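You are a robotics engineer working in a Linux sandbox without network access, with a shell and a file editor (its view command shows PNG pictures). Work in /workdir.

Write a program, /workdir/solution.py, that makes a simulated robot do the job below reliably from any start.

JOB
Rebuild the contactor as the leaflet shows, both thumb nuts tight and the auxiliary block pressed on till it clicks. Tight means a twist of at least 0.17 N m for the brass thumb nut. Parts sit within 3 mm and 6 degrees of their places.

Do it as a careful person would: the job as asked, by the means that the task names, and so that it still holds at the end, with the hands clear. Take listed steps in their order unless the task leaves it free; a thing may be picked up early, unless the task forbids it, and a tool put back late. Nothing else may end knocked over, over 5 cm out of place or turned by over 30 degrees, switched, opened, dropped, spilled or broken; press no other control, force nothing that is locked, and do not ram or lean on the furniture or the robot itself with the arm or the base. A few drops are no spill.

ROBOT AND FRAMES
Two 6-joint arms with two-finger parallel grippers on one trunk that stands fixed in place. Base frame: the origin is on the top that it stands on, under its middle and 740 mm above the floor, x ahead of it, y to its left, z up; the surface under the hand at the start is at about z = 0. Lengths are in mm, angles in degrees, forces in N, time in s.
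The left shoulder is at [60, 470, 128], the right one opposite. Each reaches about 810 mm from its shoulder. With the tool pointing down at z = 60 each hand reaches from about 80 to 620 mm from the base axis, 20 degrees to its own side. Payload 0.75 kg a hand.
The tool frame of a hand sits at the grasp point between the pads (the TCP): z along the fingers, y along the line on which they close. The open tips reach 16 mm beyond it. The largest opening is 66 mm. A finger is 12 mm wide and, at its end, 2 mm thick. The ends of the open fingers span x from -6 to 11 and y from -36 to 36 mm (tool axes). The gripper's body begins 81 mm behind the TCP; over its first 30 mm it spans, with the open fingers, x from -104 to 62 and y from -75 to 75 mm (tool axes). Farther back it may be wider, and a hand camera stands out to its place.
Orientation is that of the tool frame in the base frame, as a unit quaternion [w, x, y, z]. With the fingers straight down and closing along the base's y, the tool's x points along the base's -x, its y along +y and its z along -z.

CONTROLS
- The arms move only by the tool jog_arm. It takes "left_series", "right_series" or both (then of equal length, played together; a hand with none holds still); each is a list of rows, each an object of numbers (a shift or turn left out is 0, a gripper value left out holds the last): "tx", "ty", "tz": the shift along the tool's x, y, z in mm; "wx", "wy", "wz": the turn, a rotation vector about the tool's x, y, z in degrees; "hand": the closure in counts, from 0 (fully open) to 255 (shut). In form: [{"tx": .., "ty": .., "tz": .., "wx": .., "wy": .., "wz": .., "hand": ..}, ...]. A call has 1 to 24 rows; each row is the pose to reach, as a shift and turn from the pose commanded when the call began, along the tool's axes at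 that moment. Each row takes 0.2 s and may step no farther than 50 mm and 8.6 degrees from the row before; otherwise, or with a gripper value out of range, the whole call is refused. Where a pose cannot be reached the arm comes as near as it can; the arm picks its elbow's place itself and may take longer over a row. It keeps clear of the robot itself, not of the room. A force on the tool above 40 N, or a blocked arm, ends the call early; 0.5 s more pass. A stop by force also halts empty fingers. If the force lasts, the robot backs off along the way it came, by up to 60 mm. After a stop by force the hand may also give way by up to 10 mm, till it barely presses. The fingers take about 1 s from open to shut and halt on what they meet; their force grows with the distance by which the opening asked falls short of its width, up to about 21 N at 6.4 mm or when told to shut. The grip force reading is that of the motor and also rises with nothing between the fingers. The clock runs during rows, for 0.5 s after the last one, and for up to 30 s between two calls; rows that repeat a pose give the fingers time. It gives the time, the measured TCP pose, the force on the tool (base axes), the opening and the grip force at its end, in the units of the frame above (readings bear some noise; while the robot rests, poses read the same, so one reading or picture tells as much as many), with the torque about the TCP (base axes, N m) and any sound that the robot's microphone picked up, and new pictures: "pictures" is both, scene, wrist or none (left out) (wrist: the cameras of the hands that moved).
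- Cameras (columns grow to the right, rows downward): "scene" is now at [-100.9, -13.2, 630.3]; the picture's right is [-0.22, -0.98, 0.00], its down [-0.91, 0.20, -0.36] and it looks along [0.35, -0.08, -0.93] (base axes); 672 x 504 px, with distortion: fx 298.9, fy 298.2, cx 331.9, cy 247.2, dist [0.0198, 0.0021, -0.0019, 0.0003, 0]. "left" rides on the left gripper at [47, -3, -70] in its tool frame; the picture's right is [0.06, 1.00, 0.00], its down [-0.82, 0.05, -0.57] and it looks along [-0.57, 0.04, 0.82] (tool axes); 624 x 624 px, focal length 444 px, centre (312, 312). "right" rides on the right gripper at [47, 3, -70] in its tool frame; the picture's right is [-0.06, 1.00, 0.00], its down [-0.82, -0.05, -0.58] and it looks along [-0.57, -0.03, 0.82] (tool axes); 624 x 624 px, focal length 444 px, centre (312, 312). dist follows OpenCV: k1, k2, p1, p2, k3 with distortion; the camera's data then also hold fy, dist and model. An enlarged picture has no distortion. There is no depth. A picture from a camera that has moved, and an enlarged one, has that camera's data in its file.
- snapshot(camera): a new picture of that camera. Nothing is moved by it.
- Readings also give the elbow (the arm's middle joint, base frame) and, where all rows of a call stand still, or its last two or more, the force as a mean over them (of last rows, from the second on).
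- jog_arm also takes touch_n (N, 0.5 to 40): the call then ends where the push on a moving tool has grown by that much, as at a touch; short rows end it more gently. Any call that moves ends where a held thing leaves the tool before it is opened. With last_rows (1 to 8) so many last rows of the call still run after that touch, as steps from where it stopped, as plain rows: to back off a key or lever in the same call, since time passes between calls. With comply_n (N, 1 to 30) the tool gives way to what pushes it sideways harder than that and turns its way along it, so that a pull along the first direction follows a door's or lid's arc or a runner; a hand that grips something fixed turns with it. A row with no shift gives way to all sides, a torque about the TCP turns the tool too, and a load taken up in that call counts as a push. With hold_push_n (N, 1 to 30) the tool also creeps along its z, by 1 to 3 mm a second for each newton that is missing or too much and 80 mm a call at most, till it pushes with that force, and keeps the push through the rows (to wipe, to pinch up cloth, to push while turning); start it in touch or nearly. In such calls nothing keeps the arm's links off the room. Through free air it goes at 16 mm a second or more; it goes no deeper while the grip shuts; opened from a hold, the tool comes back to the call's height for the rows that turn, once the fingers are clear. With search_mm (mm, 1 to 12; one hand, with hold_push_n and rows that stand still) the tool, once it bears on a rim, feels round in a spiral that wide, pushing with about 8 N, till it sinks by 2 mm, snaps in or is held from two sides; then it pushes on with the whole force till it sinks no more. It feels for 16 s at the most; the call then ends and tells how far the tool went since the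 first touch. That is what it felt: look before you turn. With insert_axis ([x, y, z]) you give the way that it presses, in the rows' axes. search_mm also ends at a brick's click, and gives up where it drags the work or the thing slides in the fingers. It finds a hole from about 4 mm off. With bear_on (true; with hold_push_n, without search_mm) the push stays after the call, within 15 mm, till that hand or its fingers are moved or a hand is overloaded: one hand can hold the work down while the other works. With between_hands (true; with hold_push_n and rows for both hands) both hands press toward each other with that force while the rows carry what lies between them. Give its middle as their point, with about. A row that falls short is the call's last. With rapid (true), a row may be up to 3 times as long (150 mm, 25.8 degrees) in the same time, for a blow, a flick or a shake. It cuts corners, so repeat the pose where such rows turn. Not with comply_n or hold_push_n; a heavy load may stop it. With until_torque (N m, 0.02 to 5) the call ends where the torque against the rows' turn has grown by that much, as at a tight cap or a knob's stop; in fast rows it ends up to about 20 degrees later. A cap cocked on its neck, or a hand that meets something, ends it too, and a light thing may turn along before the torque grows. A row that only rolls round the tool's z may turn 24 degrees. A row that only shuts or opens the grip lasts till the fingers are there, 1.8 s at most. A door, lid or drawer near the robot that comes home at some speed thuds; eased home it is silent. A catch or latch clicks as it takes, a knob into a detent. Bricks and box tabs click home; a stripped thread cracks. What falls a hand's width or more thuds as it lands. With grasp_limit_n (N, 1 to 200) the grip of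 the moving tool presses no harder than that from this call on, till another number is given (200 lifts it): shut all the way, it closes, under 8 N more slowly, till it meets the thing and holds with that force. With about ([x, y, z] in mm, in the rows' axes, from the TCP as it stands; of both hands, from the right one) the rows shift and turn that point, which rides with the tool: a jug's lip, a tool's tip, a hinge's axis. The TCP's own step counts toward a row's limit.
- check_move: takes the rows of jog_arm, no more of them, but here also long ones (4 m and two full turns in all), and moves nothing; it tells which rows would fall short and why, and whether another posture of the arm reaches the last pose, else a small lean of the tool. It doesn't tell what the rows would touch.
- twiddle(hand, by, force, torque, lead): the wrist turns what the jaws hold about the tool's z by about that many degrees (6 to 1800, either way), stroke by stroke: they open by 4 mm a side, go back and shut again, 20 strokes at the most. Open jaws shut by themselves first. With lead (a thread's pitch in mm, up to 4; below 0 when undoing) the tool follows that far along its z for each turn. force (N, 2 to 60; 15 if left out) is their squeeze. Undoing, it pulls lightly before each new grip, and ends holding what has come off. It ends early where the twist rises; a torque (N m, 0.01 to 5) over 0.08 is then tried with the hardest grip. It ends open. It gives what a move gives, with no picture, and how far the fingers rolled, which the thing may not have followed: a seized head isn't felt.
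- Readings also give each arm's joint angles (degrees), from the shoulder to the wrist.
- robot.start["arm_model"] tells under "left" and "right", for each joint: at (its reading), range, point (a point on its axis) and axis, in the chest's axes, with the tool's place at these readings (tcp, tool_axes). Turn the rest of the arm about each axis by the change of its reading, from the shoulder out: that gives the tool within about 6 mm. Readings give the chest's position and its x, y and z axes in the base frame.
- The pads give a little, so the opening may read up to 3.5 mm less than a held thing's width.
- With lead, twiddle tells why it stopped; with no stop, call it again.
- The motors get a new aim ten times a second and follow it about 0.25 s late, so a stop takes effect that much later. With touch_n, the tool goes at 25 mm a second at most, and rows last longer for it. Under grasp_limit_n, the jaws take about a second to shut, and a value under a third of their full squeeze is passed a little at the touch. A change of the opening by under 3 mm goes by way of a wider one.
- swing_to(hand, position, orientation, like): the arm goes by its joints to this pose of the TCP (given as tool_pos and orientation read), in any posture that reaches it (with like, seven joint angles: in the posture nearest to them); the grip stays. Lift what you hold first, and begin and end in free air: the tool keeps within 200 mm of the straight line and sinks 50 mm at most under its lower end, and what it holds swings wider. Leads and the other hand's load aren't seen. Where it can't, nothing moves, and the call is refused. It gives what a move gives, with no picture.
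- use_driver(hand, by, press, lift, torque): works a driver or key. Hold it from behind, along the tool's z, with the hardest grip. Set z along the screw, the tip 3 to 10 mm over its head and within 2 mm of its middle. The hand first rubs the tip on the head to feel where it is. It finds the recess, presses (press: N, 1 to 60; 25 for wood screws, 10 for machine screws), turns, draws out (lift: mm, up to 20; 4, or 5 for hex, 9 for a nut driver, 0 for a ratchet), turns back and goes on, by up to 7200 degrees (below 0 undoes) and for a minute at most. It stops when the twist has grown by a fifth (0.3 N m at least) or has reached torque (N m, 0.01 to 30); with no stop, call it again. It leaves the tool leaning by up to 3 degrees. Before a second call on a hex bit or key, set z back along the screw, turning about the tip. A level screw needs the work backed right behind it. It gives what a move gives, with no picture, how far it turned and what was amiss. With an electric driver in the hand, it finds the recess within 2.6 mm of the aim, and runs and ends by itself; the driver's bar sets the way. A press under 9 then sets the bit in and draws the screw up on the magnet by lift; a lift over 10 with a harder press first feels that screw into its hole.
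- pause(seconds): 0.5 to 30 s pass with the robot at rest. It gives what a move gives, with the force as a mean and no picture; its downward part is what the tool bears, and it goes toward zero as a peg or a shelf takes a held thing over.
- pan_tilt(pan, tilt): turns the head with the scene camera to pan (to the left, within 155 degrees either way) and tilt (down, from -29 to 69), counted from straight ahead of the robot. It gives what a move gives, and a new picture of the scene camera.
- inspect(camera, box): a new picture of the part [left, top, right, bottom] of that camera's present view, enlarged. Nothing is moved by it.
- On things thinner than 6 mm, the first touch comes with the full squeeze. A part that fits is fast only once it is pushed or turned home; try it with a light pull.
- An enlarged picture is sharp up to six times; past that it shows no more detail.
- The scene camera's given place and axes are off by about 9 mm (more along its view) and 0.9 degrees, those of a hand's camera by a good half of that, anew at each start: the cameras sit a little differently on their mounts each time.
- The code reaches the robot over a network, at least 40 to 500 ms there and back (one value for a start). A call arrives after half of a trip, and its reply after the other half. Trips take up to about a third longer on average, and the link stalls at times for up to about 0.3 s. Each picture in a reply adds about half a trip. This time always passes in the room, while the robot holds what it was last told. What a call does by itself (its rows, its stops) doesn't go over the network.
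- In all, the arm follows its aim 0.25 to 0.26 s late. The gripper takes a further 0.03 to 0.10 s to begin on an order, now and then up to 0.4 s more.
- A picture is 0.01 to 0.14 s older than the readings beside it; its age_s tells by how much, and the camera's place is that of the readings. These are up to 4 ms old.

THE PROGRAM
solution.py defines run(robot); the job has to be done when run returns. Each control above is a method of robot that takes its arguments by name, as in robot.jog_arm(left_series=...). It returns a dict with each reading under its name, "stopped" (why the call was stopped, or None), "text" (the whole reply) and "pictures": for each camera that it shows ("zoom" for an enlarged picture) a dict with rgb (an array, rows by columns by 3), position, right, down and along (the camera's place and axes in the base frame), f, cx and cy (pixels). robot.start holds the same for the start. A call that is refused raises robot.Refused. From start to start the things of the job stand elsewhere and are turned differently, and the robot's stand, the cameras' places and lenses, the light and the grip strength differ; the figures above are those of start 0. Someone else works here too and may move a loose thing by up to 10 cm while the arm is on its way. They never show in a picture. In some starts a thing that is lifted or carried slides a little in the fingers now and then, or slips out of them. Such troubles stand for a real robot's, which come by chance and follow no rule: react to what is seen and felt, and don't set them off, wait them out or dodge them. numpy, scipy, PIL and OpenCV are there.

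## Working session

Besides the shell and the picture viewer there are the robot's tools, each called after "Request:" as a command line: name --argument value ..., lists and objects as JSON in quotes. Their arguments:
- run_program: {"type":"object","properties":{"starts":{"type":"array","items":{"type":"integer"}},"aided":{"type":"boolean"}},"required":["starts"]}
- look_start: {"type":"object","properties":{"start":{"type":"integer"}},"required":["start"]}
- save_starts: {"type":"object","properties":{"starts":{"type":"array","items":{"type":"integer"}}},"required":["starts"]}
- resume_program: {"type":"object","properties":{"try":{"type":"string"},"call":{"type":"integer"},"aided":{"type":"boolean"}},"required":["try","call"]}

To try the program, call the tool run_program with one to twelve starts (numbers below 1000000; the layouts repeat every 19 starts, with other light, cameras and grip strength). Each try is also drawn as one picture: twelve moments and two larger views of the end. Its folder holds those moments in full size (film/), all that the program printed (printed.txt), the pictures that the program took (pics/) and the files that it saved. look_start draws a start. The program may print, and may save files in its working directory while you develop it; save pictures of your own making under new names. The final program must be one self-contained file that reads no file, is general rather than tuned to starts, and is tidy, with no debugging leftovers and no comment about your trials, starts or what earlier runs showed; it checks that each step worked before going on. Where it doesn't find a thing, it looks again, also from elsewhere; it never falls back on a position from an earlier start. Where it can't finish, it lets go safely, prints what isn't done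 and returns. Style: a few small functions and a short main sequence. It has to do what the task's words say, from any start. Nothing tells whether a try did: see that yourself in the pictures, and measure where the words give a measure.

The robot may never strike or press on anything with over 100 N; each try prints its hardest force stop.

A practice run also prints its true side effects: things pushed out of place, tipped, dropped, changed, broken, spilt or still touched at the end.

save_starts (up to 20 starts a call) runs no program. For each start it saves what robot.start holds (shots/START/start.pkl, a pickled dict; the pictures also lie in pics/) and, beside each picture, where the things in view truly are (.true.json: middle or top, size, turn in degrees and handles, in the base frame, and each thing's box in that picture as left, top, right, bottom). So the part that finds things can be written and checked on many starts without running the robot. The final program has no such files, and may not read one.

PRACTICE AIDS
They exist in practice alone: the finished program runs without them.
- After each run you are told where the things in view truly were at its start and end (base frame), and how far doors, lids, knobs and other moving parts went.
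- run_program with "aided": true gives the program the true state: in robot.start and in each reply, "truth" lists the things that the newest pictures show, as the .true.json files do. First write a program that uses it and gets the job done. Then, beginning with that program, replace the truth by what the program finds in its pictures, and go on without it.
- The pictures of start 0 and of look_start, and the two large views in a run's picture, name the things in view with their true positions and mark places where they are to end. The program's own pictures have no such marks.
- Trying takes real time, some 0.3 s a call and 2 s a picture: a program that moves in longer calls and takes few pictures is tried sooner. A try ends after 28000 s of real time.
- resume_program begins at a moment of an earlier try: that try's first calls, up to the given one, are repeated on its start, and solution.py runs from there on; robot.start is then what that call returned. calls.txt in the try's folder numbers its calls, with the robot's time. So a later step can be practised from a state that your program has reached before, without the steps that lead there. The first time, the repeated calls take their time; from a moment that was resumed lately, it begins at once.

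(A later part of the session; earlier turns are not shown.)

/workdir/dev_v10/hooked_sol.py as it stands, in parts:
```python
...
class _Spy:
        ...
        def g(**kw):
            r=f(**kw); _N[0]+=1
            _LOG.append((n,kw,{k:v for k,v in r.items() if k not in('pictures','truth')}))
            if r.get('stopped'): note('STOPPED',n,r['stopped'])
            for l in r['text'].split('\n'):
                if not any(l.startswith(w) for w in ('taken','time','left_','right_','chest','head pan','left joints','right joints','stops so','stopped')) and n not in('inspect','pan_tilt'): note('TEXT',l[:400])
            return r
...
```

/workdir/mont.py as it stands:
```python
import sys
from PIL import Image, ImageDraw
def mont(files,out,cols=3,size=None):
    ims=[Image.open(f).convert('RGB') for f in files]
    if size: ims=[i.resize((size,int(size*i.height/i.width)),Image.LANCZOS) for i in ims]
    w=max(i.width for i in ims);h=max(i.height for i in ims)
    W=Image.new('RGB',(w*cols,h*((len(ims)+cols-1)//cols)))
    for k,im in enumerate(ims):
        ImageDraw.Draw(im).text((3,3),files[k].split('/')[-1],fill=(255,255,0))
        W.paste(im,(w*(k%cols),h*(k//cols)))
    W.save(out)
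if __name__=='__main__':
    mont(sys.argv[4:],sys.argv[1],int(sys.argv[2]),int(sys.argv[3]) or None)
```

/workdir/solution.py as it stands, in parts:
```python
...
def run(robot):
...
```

Request:
run_program --starts '[128,129,130,131,132,133,134,135,136,137]'

```text
start 128: the program ran to its end; ended at 1863 s after 1200 calls; force stops 0; side effects: none; picture: runs/048_start128/film.png
truly, at the start (base frame, mm): contactor base middle [200.0, 38.0, 57.0], turned -98.0 degrees; iron core middle [35.0, 225.0, 28.0], turned -88.0 degrees; yellow coil middle [107.0, 213.0, 21.0], turned -102.0 degrees; red armature middle [183.0, 221.0, 31.0], turned -98.0 degrees; brown contact deck middle [49.0, -156.0, 16.0], turned -90.0 degrees; grey arc hood middle [139.0, -160.0, 25.0], turned -97.0 degrees; copper contact bridge middle [42.0, 321.0, 15.0], turned -89.0 degrees; copper contact bridge middle [114.0, 316.0, 15.0], turned -106.0 degrees; copper contact bridge middle [186.0, 311.0, 15.0], turned -85.0 degrees; brass thumb nut middle [42.0, -258.0, 18.0], turned -93.0 degrees; brass thumb nut middle [104.0, -261.0, 18.0], turned -93.0 degrees; white auxiliary block middle [185.0, -256.0, 27.0], turned -85.0 degrees; magnet board middle [111.0, 268.0, 5.0], turned -94.0 degrees; contactor leaflet middle [435.0, -32.0, 133.0], turned -97.0 degrees; housing board middle [115.0, -191.0, 9.0], turned -93.0 degrees
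truly, at the end (base frame, mm): contactor base middle [188.0, 64.0, 57.0], turned -110.0 degrees; yellow coil middle [189.0, 63.0, 36.0], turned -110.0 degrees; brown contact deck middle [189.0, 64.0, 76.0], turned -110.0 degrees; grey arc hood middle [189.0, 64.0, 94.0], turned -110.0 degrees; brass thumb nut middle [204.0, 107.0, 109.0], turned -148.0 degrees; brass thumb nut middle [173.0, 20.0, 109.0], turned -115.0 degrees; white auxiliary block middle [189.0, 64.0, 118.0], turned -110.0 degrees; magnet board middle [109.0, 268.0, 5.0], turned -94.0 degrees; housing board middle [115.0, -191.0, 9.0], turned -93.0 degrees; contactor leaflet middle [435.0, -32.0, 133.0], turned -97.0 degrees
Mishap: the armature has slid in the fingers.
A nut is tight: it stood 0.22 N m.
A nut is tight: it stood 0.25 N m.
The contactor is rebuilt.

start 129: the program ran to its end; ended at 1628 s after 982 calls; force stops 0; side effects: none; picture: runs/048_start129/film.png
truly, at the start (base frame, mm): contactor base middle [203.0, 46.0, 57.0], turned -107.0 degrees; iron core middle [39.0, 244.0, 28.0], turned -90.0 degrees; yellow coil middle [110.0, 229.0, 21.0], turned -104.0 degrees; red armature middle [187.0, 234.0, 31.0], turned -100.0 degrees; brown contact deck middle [24.0, -174.0, 16.0], turned -77.0 degrees; grey arc hood middle [112.0, -157.0, 25.0], turned -84.0 degrees; copper contact bridge middle [50.0, 339.0, 15.0], turned -91.0 degrees; copper contact bridge middle [121.0, 331.0, 15.0], turned -108.0 degrees; copper contact bridge middle [193.0, 323.0, 15.0], turned -87.0 degrees; brass thumb nut middle [40.0, -274.0, 18.0], turned -80.0 degrees; brass thumb nut middle [101.0, -263.0, 18.0], turned -80.0 degrees; white auxiliary block middle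 [178.0, -241.0, 27.0], turned -72.0 degrees; magnet board middle [116.0, 284.0, 5.0], turned -96.0 degrees; contactor leaflet middle [463.0, -57.0, 133.0], turned -77.0 degrees
truly, at the end (base frame, mm): contactor base middle [195.0, 66.0, 57.0], turned -120.0 degrees; yellow coil middle [196.0, 65.0, 36.0], turned -119.0 degrees; brown contact deck middle [195.0, 66.0, 76.0], turned -120.0 degrees; grey arc hood middle [195.0, 66.0, 94.0], turned -120.0 degrees; brass thumb nut middle [218.0, 106.0, 109.0], turned -113.0 degrees; brass thumb nut middle [173.0, 26.0, 109.0], turned -98.0 degrees; white auxiliary block middle [195.0, 66.0, 118.0], turned -120.0 degrees; magnet board middle [116.0, 284.0, 5.0], turned -96.0 degrees; housing board middle [97.0, -193.0, 9.0], turned -79.0 degrees; contactor leaflet middle [463.0, -57.0, 133.0], turned -77.0 degrees
Mishap: the bridge is not on its seat.
A nut is tight: it stood 0.27 N m.
A nut is tight: it stood 0.25 N m.
The contactor is rebuilt.

start 130: the program ran to its end; ended at 1530 s after 912 calls; force stops 0; side effects: none; picture: runs/048_start130/film.png
truly, at the start (base frame, mm): contactor base middle [140.0, 44.0, 57.0], turned -86.0 degrees; iron core middle [62.0, 219.0, 28.0], turned -75.0 degrees; yellow coil middle [134.0, 224.0, 21.0], turned -89.0 degrees; red armature middle [207.0, 249.0, 31.0], turned -85.0 degrees; brown contact deck middle [109.0, -149.0, 16.0], turned -108.0 degrees; grey arc hood middle [193.0, -180.0, 25.0], turned -115.0 degrees; copper contact bridge middle [47.0, 313.0, 15.0], turned -76.0 degrees; copper contact bridge middle [118.0, 325.0, 15.0], turned -93.0 degrees; copper contact bridge middle [189.0, 337.0, 15.0], turned -72.0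 degrees; brass thumb nut middle [71.0, -244.0, 18.0], turned -111.0 degrees; brass thumb nut middle [130.0, -265.0, 18.0], turned -111.0 degrees; white auxiliary block middle [207.0, -286.0, 27.0], turned -103.0 degrees; contactor leaflet middle [446.0, -7.0, 133.0], turned -85.0 degrees; housing board middle [162.0, -203.0, 9.0], turned -111.0 degrees; magnet board middle [125.0, 278.0, 5.0], turned -81.0 degrees
truly, at the end (base frame, mm): contactor base middle [139.0, 49.0, 57.0], turned -87.0 degrees; yellow coil middle [139.0, 49.0, 36.0], turned -87.0 degrees; brown contact deck middle [139.0, 50.0, 76.0], turned -87.0 degrees; grey arc hood middle [139.0, 50.0, 94.0], turned -87.0 degrees; brass thumb nut middle [136.0, 95.0, 109.0], turned -136.0 degrees; brass thumb nut middle [141.0, 3.0, 109.0], turned -121.0 degrees; white auxiliary block middle [139.0, 50.0, 118.0], turned -88.0 degrees; magnet board middle [125.0, 278.0, 5.0], turned -81.0 degrees; housing board middle [161.0, -203.0, 9.0], turned -111.0 degrees; contactor leaflet middle [446.0, -7.0, 133.0], turned -85.0 degrees
Mishap: the coil is not where it was.
Mishap: the armature has slid in the fingers.
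A nut is tight: it stood 0.24 N m.
A nut is tight: it stood 0.27 N m.
The contactor is rebuilt.

start 131: the program ran to its end; ended at 1665 s after 912 calls; force stops 0; side effects: none; picture: runs/048_start131/film.png
truly, at the start (base frame, mm): contactor base middle [159.0, 58.0, 57.0], turned -75.0 degrees; iron core middle [55.0, 220.0, 28.0], turned -83.0 degrees; yellow coil middle [127.0, 214.0, 21.0], turned -97.0 degrees; red armature middle [203.0, 228.0, 31.0], turned -93.0 degrees; brown contact deck middle [46.0, -136.0, 16.0], turned -85.0 degrees; grey arc hood middle [136.0, -134.0, 25.0], turned -92.0 degrees; copper contact bridge middle [53.0, 316.0, 15.0], turned -84.0 degrees; copper contact bridge middle [125.0, 317.0, 15.0], turned -101.0 degrees; copper contact bridge middle [197.0, 318.0, 15.0], turned -80.0 degrees; brass thumb nut middle [47.0, -238.0, 18.0], turned -88.0 degrees; brass thumb nut middle [109.0, -237.0, 18.0], turned -88.0 degrees; white auxiliary block middle [189.0, -226.0, 27.0], turned -80.0 degrees; magnet board middle [126.0, 269.0, 5.0], turned -89.0 degrees; contactor leaflet middle [466.0, -12.0, 133.0], turned -110.0 degrees
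truly, at the end (base frame, mm): contactor base middle [161.0, 68.0, 57.0], turned -83.0 degrees; yellow coil middle [162.0, 67.0, 36.0], turned -83.0 degrees; brown contact deck middle [161.0, 68.0, 76.0], turned -83.0 degrees; grey arc hood middle [161.0, 68.0, 94.0], turned -83.0 degrees; brass thumb nut middle [156.0, 113.0, 109.0], turned -110.0 degrees; brass thumb nut middle [166.0, 22.0, 109.0], turned -112.0 degrees; white auxiliary block middle [161.0, 68.0, 118.0], turned -83.0 degrees; magnet board middle [126.0, 268.0, 5.0], turned -89.0 degrees; housing board middle [115.0, -166.0, 9.0], turned -88.0 degrees; contactor leaflet middle [466.0, -12.0, 133.0], turned -110.0 degrees
A nut is tight: it stood 0.28 N m.
A nut is tight: it stood 0.25 N m.
The contactor is rebuilt.

start 132: the program ran to its end; ended at 1660 s after 928 calls; force stops 0; side effects: none; picture: runs/048_start132/film.png
truly, at the start (base frame, mm): contactor base middle [164.0, -40.0, 57.0], turned -96.0 degrees; iron core middle [52.0, 137.0, 28.0], turned -72.0 degrees; yellow coil middle [124.0, 145.0, 21.0], turned -86.0 degrees; red armature middle [195.0, 173.0, 31.0], turned -82.0 degrees; brown contact deck middle [26.0, -247.0, 16.0], turned -94.0 degrees; grey arc hood middle [115.0, -258.0, 25.0], turned -101.0 degrees; copper contact bridge middle [32.0, 230.0, 15.0], turned -73.0 degrees; copper contact bridge middle [102.0, 245.0, 15.0], turned -90.0 degrees; copper contact bridge middle [173.0, 260.0, 15.0], turned -69.0 degrees; brass thumb nut middle [11.0, -348.0, 18.0], turned -97.0 degrees; brass thumb nut middle [73.0, -355.0, 18.0], turned -97.0 degrees; white auxiliary block middle [153.0, -357.0, 27.0], turned -89.0 degrees; contactor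 leaflet middle [413.0, -122.0, 133.0], turned -78.0 degrees; magnet board middle [112.0, 198.0, 5.0], turned -78.0 degrees; housing board middle [90.0, -287.0, 9.0], turned -97.0 degrees
truly, at the end (base frame, mm): contactor base middle [164.0, -34.0, 57.0], turned -98.0 degrees; yellow coil middle [164.0, -35.0, 36.0], turned -98.0 degrees; brown contact deck middle [164.0, -34.0, 76.0], turned -98.0 degrees; grey arc hood middle [164.0, -34.0, 94.0], turned -98.0 degrees; brass thumb nut middle [170.0, 12.0, 109.0], turned -86.0 degrees; brass thumb nut middle [157.0, -79.0, 109.0], turned -132.0 degrees; white auxiliary block middle [164.0, -34.0, 118.0], turned -98.0 degrees; magnet board middle [112.0, 198.0, 5.0], turned -78.0 degrees; housing board middle [90.0, -287.0, 9.0], turned -97.0 degrees; contactor leaflet middle [413.0, -122.0, 133.0], turned -78.0 degrees
Mishap: the armature has slid in the fingers.
Mishap: the bridge has slid in the fingers.
A nut is tight: it stood 0.28 N m.
A nut is tight: it stood 0.30 N m.
The contactor is rebuilt.

start 133: the program ran to its end; ended at 1482 s after 899 calls; force stops 0; side effects: none; picture: runs/048_start133/film.png
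truly, at the start (base frame, mm): contactor base middle [181.0, -48.0, 57.0], turned -88.0 degrees; iron core middle [18.0, 160.0, 28.0], turned -98.0 degrees; yellow coil middle [86.0, 135.0, 21.0], turned -112.0 degrees; red armature middle [163.0, 130.0, 31.0], turned -108.0 degrees; brown contact deck middle [12.0, -236.0, 16.0], turned -89.0 degrees; grey arc hood middle [102.0, -239.0, 25.0], turned -96.0 degrees; copper contact bridge middle [41.0, 253.0, 15.0], turned -99.0 degrees; copper contact bridge middle [111.0, 235.0, 15.0], turned -116.0 degrees; copper contact bridge middle [181.0, 218.0, 15.0], turned -95.0 degrees; brass thumb nut middle [7.0, -338.0, 18.0], turned -92.0 degrees; brass thumb nut middle [69.0, -340.0, 18.0], turned -92.0 degrees; white auxiliary block middle [149.0, -334.0, 27.0], turned -84.0 degrees; contactor leaflet middle [395.0, -181.0, 133.0], turned -87.0 degrees; magnet board middle [99.0, 189.0, 5.0], turned -104.0 degrees; housing board middle [79.0, -270.0, 9.0], turned -92.0 degrees
truly, at the end (base frame, mm): contactor base middle [184.0, -41.0, 57.0], turned -95.0 degrees; iron core middle [184.0, -41.0, 31.0], turned -95.0 degrees; yellow coil middle [184.0, -42.0, 36.0], turned -95.0 degrees; red armature middle [184.0, -41.0, 74.0], turned -95.0 degrees; brown contact deck middle [185.0, -41.0, 76.0], turned -95.0 degrees; grey arc hood middle [184.0, -41.0, 94.0], turned -95.0 degrees; copper contact bridge middle [183.0, -63.0, 91.0], turned -95.0 degrees; copper contact bridge middle [185.0, -41.0, 91.0], turned -95.0 degrees; brass thumb nut middle [180.0, -87.0, 109.0], turned -174.0 degrees; brass thumb nut middle [188.0, 5.0, 109.0], turned -52.0 degrees; white auxiliary block middle [184.0, -41.0,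 118.0], turned -95.0 degrees; magnet board middle [100.0, 188.0, 5.0], turned -104.0 degrees; housing board middle [79.0, -270.0, 9.0], turned -92.0 degrees; contactor leaflet middle [395.0, -181.0, 133.0], turned -87.0 degrees
A nut is tight: it stood 0.30 N m.
A nut is tight: it stood 0.28 N m.
The contactor is rebuilt.

start 134: the program ran to its end; ended at 1912 s after 1248 calls; force stops 0; side effects: none; picture: runs/048_start134/film.png
truly, at the start (base frame, mm): contactor base middle [142.0, -1.0, 57.0], turned -71.0 degrees; iron core middle [-7.0, 213.0, 28.0], turned -86.0 degrees; yellow coil middle [65.0, 204.0, 21.0], turned -100.0 degrees; red armature middle [141.0, 215.0, 31.0], turned -96.0 degrees; brown contact deck middle [32.0, -191.0, 16.0], turned -106.0 degrees; grey arc hood middle [117.0, -220.0, 25.0], turned -113.0 degrees; copper contact bridge middle [-4.0, 309.0, 15.0], turned -87.0 degrees; copper contact bridge middle [68.0, 307.0, 15.0], turned -104.0 degrees; copper contact bridge middle [140.0, 305.0, 15.0], turned -83.0 degrees; brass thumb nut middle [-3.0, -287.0, 18.0], turned -109.0 degrees; brass thumb nut middle [56.0, -307.0, 18.0], turned -109.0 degrees; white auxiliary block middle [134.0, -325.0, 27.0], turned -101.0 degrees; contactor leaflet middle [372.0, 110.0, 133.0], turned -89.0 degrees; magnet board middle [66.0, 259.0, 5.0], turned -92.0 degrees; housing board middle [86.0, -243.0, 9.0], turned -109.0 degrees
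truly, at the end (base frame, mm): contactor base middle [136.0, 17.0, 57.0], turned -88.0 degrees; yellow coil middle [135.0, 17.0, 36.0], turned -88.0 degrees; brown contact deck middle [136.0, 18.0, 76.0], turned -88.0 degrees; grey arc hood middle [136.0, 18.0, 94.0], turned -88.0 degrees; brass thumb nut middle [134.0, 63.0, 109.0], turned -69.0 degrees; brass thumb nut middle [138.0, -29.0, 109.0], turned -141.0 degrees; white auxiliary block middle [136.0, 18.0, 118.0], turned -88.0 degrees; housing board middle [86.0, -243.0, 9.0], turned -109.0 degrees; magnet board middle [72.0, 256.0, 5.0], turned -92.0 degrees; contactor leaflet middle [372.0, 110.0, 133.0], turned -89.0 degrees
Mishap: the coil is not where it was.
Mishap: the hood left the fingers.
Mishap: the nut is not where it was.
A nut is tight: it stood 0.22 N m.
A nut is tight: it stood 0.32 N m.
The contactor is rebuilt.

start 135: the program ran to its end; ended at 1584 s after 1074 calls; force stops 0; side effects: none; picture: runs/048_start135/film.png
truly, at the start (base frame, mm): contactor base middle [155.0, 38.0, 57.0], turned -117.0 degrees; iron core middle [48.0, 224.0, 28.0], turned -75.0 degrees; yellow coil middle [120.0, 228.0, 21.0], turned -89.0 degrees; red armature middle [193.0, 253.0, 31.0], turned -85.0 degrees; brown contact deck middle [92.0, -171.0, 16.0], turned -102.0 degrees; grey arc hood middle [179.0, -194.0, 25.0], turned -109.0 degrees; copper contact bridge middle [32.0, 319.0, 15.0], turned -76.0 degrees; copper contact bridge middle [103.0, 330.0, 15.0], turned -93.0 degrees; copper contact bridge middle [174.0, 342.0, 15.0], turned -72.0 degrees; brass thumb nut middle [64.0, -269.0, 18.0], turned -105.0 degrees; brass thumb nut middle [123.0, -285.0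, 18.0], turned -105.0 degrees; white auxiliary block middle [203.0, -298.0, 27.0], turned -97.0 degrees; magnet board middle [111.0, 283.0, 5.0], turned -81.0 degrees; contactor leaflet middle [473.0, 58.0, 133.0], turned -99.0 degrees; housing board middle [149.0, -219.0, 9.0], turned -105.0 degrees
truly, at the end (base frame, mm): contactor base middle [153.0, 49.0, 57.0], turned -125.0 degrees; iron core middle [152.0, 49.0, 31.0], turned -125.0 degrees; yellow coil middle [153.0, 48.0, 36.0], turned -124.0 degrees; brown contact deck middle [153.0, 49.0, 76.0], turned -125.0 degrees; grey arc hood middle [153.0, 50.0, 94.0], turned -125.0 degrees; brass thumb nut middle [179.0, 87.0, 109.0], turned -115.0 degrees; brass thumb nut middle [127.0, 11.0, 109.0], turned -124.0 degrees; white auxiliary block middle [153.0, 50.0, 118.0], turned -125.0 degrees; housing board middle [149.0, -220.0, 9.0], turned -105.0 degrees; magnet board middle [111.0, 283.0, 5.0], turned -81.0 degrees; contactor leaflet middle [473.0, 58.0, 133.0], turned -99.0 degrees
Mishap: the armature has slid in the fingers.
Mishap: the armature has slid in the fingers.
A nut is tight: it stood 0.32 N m.
A nut is tight: it stood 0.29 N m.
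The contactor is rebuilt.

start 136: the program ran to its end; ended at 1661 s after 955 calls; force stops 0; side effects: none; picture: runs/048_start136/film.png
truly, at the start (base frame, mm): contactor base middle [158.0, 60.0, 57.0], turned -75.0 degrees; iron core middle [40.0, 226.0, 28.0], turned -84.0 degrees; yellow coil middle [112.0, 219.0, 21.0], turned -98.0 degrees; red armature middle [188.0, 231.0, 31.0], turned -94.0 degrees; brown contact deck middle [70.0, -180.0, 16.0], turned -90.0 degrees; grey arc hood middle [160.0, -185.0, 25.0], turned -97.0 degrees; copper contact bridge middle [41.0, 322.0, 15.0], turned -85.0 degrees; copper contact bridge middle [113.0, 322.0, 15.0], turned -102.0 degrees; copper contact bridge middle [185.0, 321.0, 15.0], turned -81.0 degrees; brass thumb nut middle [63.0, -282.0, 18.0], turned -93.0 degrees; brass thumb nut middle [125.0, -285.0, 18.0], turned -93.0 degrees; white auxiliary block middle [205.0, -281.0, 27.0], turned -85.0 degrees; magnet board middle [113.0, 274.0, 5.0], turned -90.0 degrees; contactor leaflet middle [461.0, 98.0, 133.0], turned -95.0 degrees; housing board middle [136.0, -216.0, 9.0], turned -93.0 degrees
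truly, at the end (base frame, mm): contactor base middle [146.0, 78.0, 57.0], turned -96.0 degrees; yellow coil middle [146.0, 77.0, 36.0], turned -96.0 degrees; brown contact deck middle [146.0, 78.0, 76.0], turned -96.0 degrees; grey arc hood middle [146.0, 78.0, 94.0], turned -96.0 degrees; brass thumb nut middle [151.0, 124.0, 109.0], turned 71.0 degrees; brass thumb nut middle [141.0, 33.0, 109.0], turned -106.0 degrees; white auxiliary block middle [146.0, 78.0, 118.0], turned -96.0 degrees; magnet board middle [113.0, 274.0, 5.0], turned -90.0 degrees; housing board middle [137.0, -216.0, 9.0], turned -93.0 degrees; contactor leaflet middle [461.0, 98.0, 133.0], turned -95.0 degrees
Mishap: the armature is not where it was.
Mishap: the nut is not where it was.
A nut is tight: it stood 0.34 N m.
A nut is tight: it stood 0.33 N m.
The contactor is rebuilt.

start 137: the program ran to its end; ended at 1615 s after 1012 calls; force stops 0; side effects: none; picture: runs/048_start137/film.png
truly, at the start (base frame, mm): contactor base middle [126.0, -4.0, 57.0], turned 90.0 degrees; iron core middle [199.0, -203.0, 28.0], turned 91.0 degrees; yellow coil middle [128.0, -190.0, 21.0], turned 77.0 degrees; red armature middle [51.0, -196.0, 31.0], turned 81.0 degrees; brown contact deck middle [187.0, 195.0, 16.0], turned 84.0 degrees; grey arc hood middle [98.0, 210.0, 25.0], turned 77.0 degrees; copper contact bridge middle [191.0, -299.0, 15.0], turned 90.0 degrees; copper contact bridge middle [119.0, -293.0, 15.0], turned 73.0 degrees; copper contact bridge middle [47.0, -286.0, 15.0], turned 94.0 degrees; brass thumb nut middle [205.0, 295.0, 18.0], turned 81.0 degrees; brass thumb nut middle [144.0, 305.0, 18.0], turned 81.0 degrees; white auxiliary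 block middle [64.0, 311.0, 27.0], turned 89.0 degrees; magnet board middle [123.0, -245.0, 5.0], turned 85.0 degrees; housing board middle [125.0, 238.0, 9.0], turned 81.0 degrees
truly, at the end (base frame, mm): contactor base middle [123.0, 13.0, 57.0], turned 81.0 degrees; yellow coil middle [124.0, 14.0, 36.0], turned 80.0 degrees; red armature middle [124.0, 13.0, 74.0], turned 81.0 degrees; brown contact deck middle [123.0, 12.0, 76.0], turned 81.0 degrees; grey arc hood middle [123.0, 12.0, 94.0], turned 81.0 degrees; copper contact bridge middle [124.0, 13.0, 91.0], turned 81.0 degrees; copper contact bridge middle [127.0, 35.0, 91.0], turned 81.0 degrees; brass thumb nut middle [116.0, -32.0, 109.0], turned 32.0 degrees; brass thumb nut middle [131.0, 58.0, 109.0], turned 25.0 degrees; white auxiliary block middle [123.0, 12.0, 118.0], turned 81.0 degrees; magnet board middle [123.0, -245.0, 5.0], turned 85.0 degrees; housing board middle [125.0, 238.0, 9.0], turned 81.0 degrees; contactor leaflet middle [-176.0, 51.0, 133.0], turned 91.0 degrees
Mishap: the core left the fingers.
A nut is tight: it stood 0.20 N m.
A nut is tight: it stood 0.19 N m.
The contactor is rebuilt.
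```

```bash
cd /workdir && cat /tmp/pre.py && python3 /tmp/pre.py runs/048_start* && ls runs/048_start137 && ls runs/048_start137/pics | wc -l && ls runs/048_start137/pics | tail -5 && tail -5 runs/048_start137/calls.txt | cut -c1-400
```

```text
import sys,glob,os,json,numpy as np,subprocess
from PIL import Image
out=[]
for r in sys.argv[1:]:
    fs=sorted(glob.glob(r+'/pics/*_left.png')+glob.glob(r+'/pics/*_right.png'),key=lambda f:int(os.path.basename(f).split('_')[0]))
    best=None
    for f in fs:
        a=np.array(Image.open(f).convert('RGB'))[::3,::3].astype(float)
        red=((a[...,0]>70)&(a[...,0]>2.3*a[...,1])&(a[...,2]>0.7*a[...,1])).sum()
        if red>60: best=(best[1] if best else f,f)
    out.append(best[0]); print(best[0][5:],end=' ')
subprocess.run(['python3','mont.py','/tmp/m.png','4','400']+out)
048_start128/pics/576_left.png 048_start129/pics/304_right.png 048_start130/pics/564_left.png 048_start131/pics/492_left.png 048_start132/pics/558_left.png 048_start133/pics/476_left.png 048_start134/pics/563_left.png 048_start135/pics/634_left.png 048_start136/pics/508_left.png 048_start137/pics/576_right.png calls.txt
film
film.png
pics
printed.txt
solution.py
314
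989_left.png
996_left.json
996_left.png
999_left.json
999_left.png
1008 1606.8 s jog_arm
1009 1607.7 s jog_arm
1010 1610.7 s jog_arm
1011 1611.8 s jog_arm
1012 1615.0 s jog_arm
```

View /tmp/m.png

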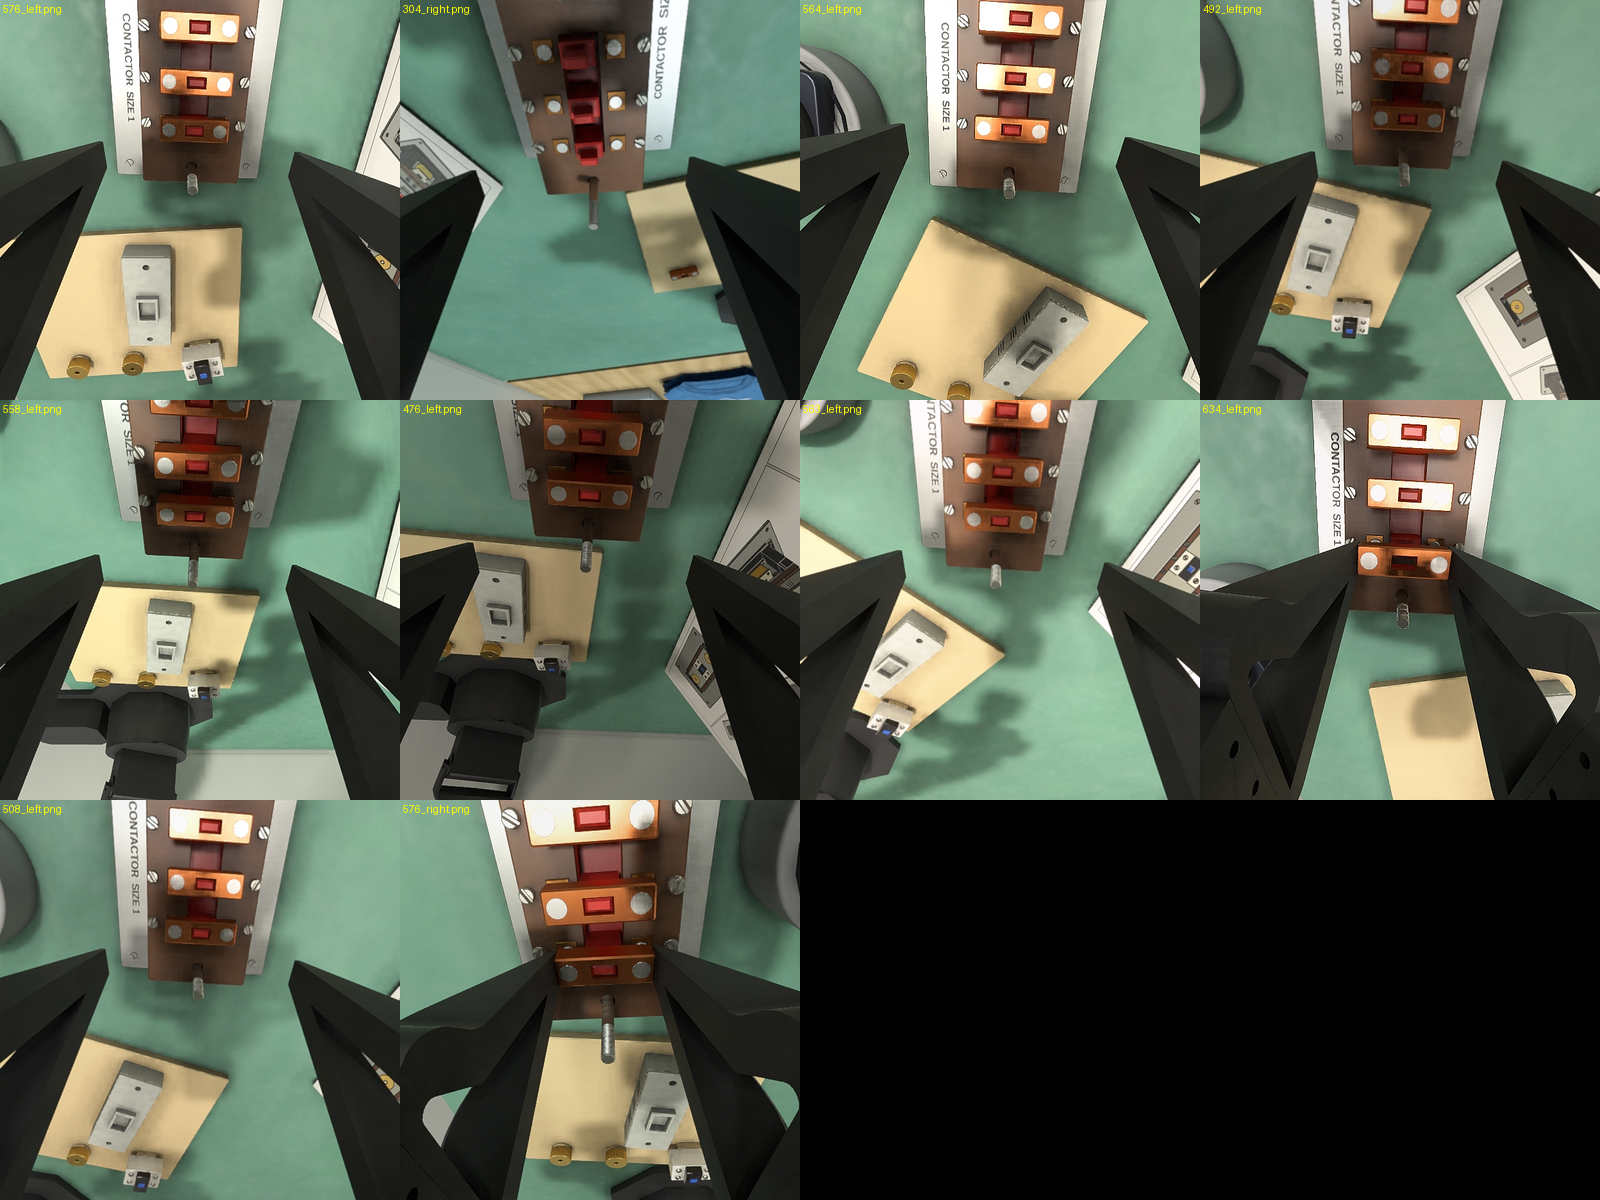

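```bash
cd /workdir && cat > /tmp/pre2.py <<'E'
import sys,glob,os,subprocess
out=[]
for r in sys.argv[1:]:
    fs=sorted(glob.glob(r+'/pics/*_left.png')+glob.glob(r+'/pics/*_right.png'),key=lambda f:int(os.path.basename(f).split('_')[0]))
    groups=[]
    for f in fs:
        h=f.split('_')[-1]
        if groups and groups[-1][0]==h: groups[-1][1].append(f)
        else: groups.append([h,[f]])
    print(r,[(g[0][0],os.path.basename(g[1][0]).split('_')[0],os.path.basename(g[1][-1]).split('_')[0]) for g in groups])
E
python3 /tmp/pre2.py runs/048_start129 runs/048_start133 runs/048_start135 runs/048_start134 runs/048_start137; grep -n "click" solution.py
```

```text
runs/048_start129 [('l', '000', '000'), ('r', '000', '000'), ('l', '023', '028'), ('r', '032', '037'), ('l', '042', '247'), ('r', '251', '304'), ('l', '310', '490'), ('r', '493', '593'), ('l', '600', '806'), ('r', '813', '841'), ('l', '847', '982'), ('r', '990', '1038')]
runs/048_start133 [('l', '000', '000'), ('r', '000', '000'), ('l', '016', '021'), ('r', '026', '031'), ('l', '037', '269'), ('r', '273', '325'), ('l', '328', '476'), ('r', '479', '955')]
runs/048_start135 [('l', '000', '000'), ('r', '000', '000'), ('l', '016', '021'), ('r', '025', '030'), ('l', '035', '427'), ('r', '430', '488'), ('l', '494', '646'), ('r', '649', '759'), ('l', '766', '922'), ('r', '932', '1130')]
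runs/048_start134 [('l', '000', '000'), ('r', '000', '000'), ('l', '016', '021'), ('r', '025', '030'), ('l', '037', '288'), ('r', '292', '349'), ('l', '355', '563'), ('r', '566', '748'), ('l', '754', '1063'), ('r', '1072', '1306')]
runs/048_start137 [('l', '000', '000'), ('r', '000', '000'), ('l', '016', '021'), ('r', '025', '360'), ('l', '363', '417'), ('r', '420', '581'), ('l', '584', '680'), ('r', '685', '793'), ('l', '802', '1067')]
1:"""Rebuilds the contactor in the leaflet's order, tightens its thumb nuts and clicks the auxiliary block on.
590:            part.clicked |= "click" in reply["text"] or "snap" in reply["text"]
871:        self.kind, self.clicked, self.lost, self.tried = kind, False, False, []
1206:            part.clicked = False
1210:                if part.kind == "block" and not part.clicked:
1213:            if part.clicked if part.kind == "block" else (inv(self.base.pose @ seat) @ part.pose)[2, 3] < over:
1231:        return part.clicked or part.kind != "block"
```

```bash
cd /workdir && cat > /tmp/pre3.py <<'E'
import glob,os,subprocess
def near(r,n,before,after):
    fs=sorted(glob.glob(r+'/pics/*_left.png')+glob.glob(r+'/pics/*_right.png'),key=lambda f:int(os.path.basename(f).split('_')[0]))
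    i=[int(os.path.basename(f).split('_')[0]) for f in fs].index(n)
    return fs[i-before:i+after+1]
out=near('runs/048_start129',490,2,1)+near('runs/048_start133',476,2,1)+near('runs/048_start135',646,2,1)
subprocess.run(['python3','mont.py','/tmp/m2.png','4','400']+out)
E
python3 /tmp/pre3.py; ls runs/048_start128/film; sed -n 1195,1240p solution.py
```

```text
00_0s.png
01_84s.png
02_132s.png
03_185s.png
04_285s.png
05_427s.png
06_658s.png
07_855s.png
08_1065s.png
09_1248s.png
10_1544s.png
11_1863s.png

        self.travel(arm, shifted(at(top + 5), (0, 150 * arm.sign, 0)))
        for aside in TRIES:
            lookouts = [at(top, (0, y)) for y in ((-55, 55) if blind else (0,))]
            arm.settle(min(lookouts, key=lambda T: norm(arm.to_wrist(T))))
            self.take_aim(arm)
            if blind:
                arm.settle(at(top))
            elif top > slide + 20:
                arm.sink(at(slide + 12))
                self.take_aim(arm)
            part.clicked = False
            arm.sink(at(slide + 4, aside), within=0.6)
            if arm.sink(at(slide - 3.5, aside), push, play=0.3, patience=3):
                arm.sink(at(-3, aside), push, play=1, patience=2)
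                if part.kind == "block" and not part.clicked:
                    arm.sink(at(-5, aside), 2 * push, play=1, patience=3)
            self.check_aim(arm, not blind)
            if part.clicked if part.kind == "block" else (inv(self.base.pose @ seat) @ part.pose)[2, 3] < over:
                return
            arm.draw_up(12)
            arm.rise(at(top)[2, 3], 60)
        raise Trouble(f"the {part.kind} would not go in")

    def is_seated(self, arm, part, seat):
        """Looks whether the part shows on its seat."""
        depth = np.clip((inv(self.base.pose @ seat) @ part.pose)[2, 3], -5 * part.round, 0)
        trial = Part(part.kind, raised(self.base.pose @ seat, depth))
        view = arm.look()
        self.see_contactor(arm, view, [trial])
        T, _, quality = find(view, [trial], [1.5, 1.5, 2, 1.5, 1.5, 1.5], self.built, PERCHES)
        miss = inv(self.base.pose @ seat) @ view.eye @ T
        rise, tilt = 3 if part.kind in SMALL else 2, SEATS[part.kind][-1]
        if quality < 0.45 or norm(miss[:2, 3]) > 3 or miss[2, 3] > rise or tilt_of(miss) > tilt:
            return False
        part.lay(self.base.pose @ seat @ level(raised(miss, depth - miss[2, 3])), UPRIGHT)
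        return part.clicked or part.kind != "block"

    def fit(self, part, along):
        """Puts a part on its seat, from wherever it has got to."""
        if part in self.built:
            self.built.remove(part)
            self.loose.append(part)
        seat, lost, part.lost = self.seat_of(part.kind, along), part.lost, True
        near = apart(part.pose, self.base.pose) < 100
        if not (lost and near and self.is_seated(self.hover(self.base.pose @ seat), part, seat)):
```

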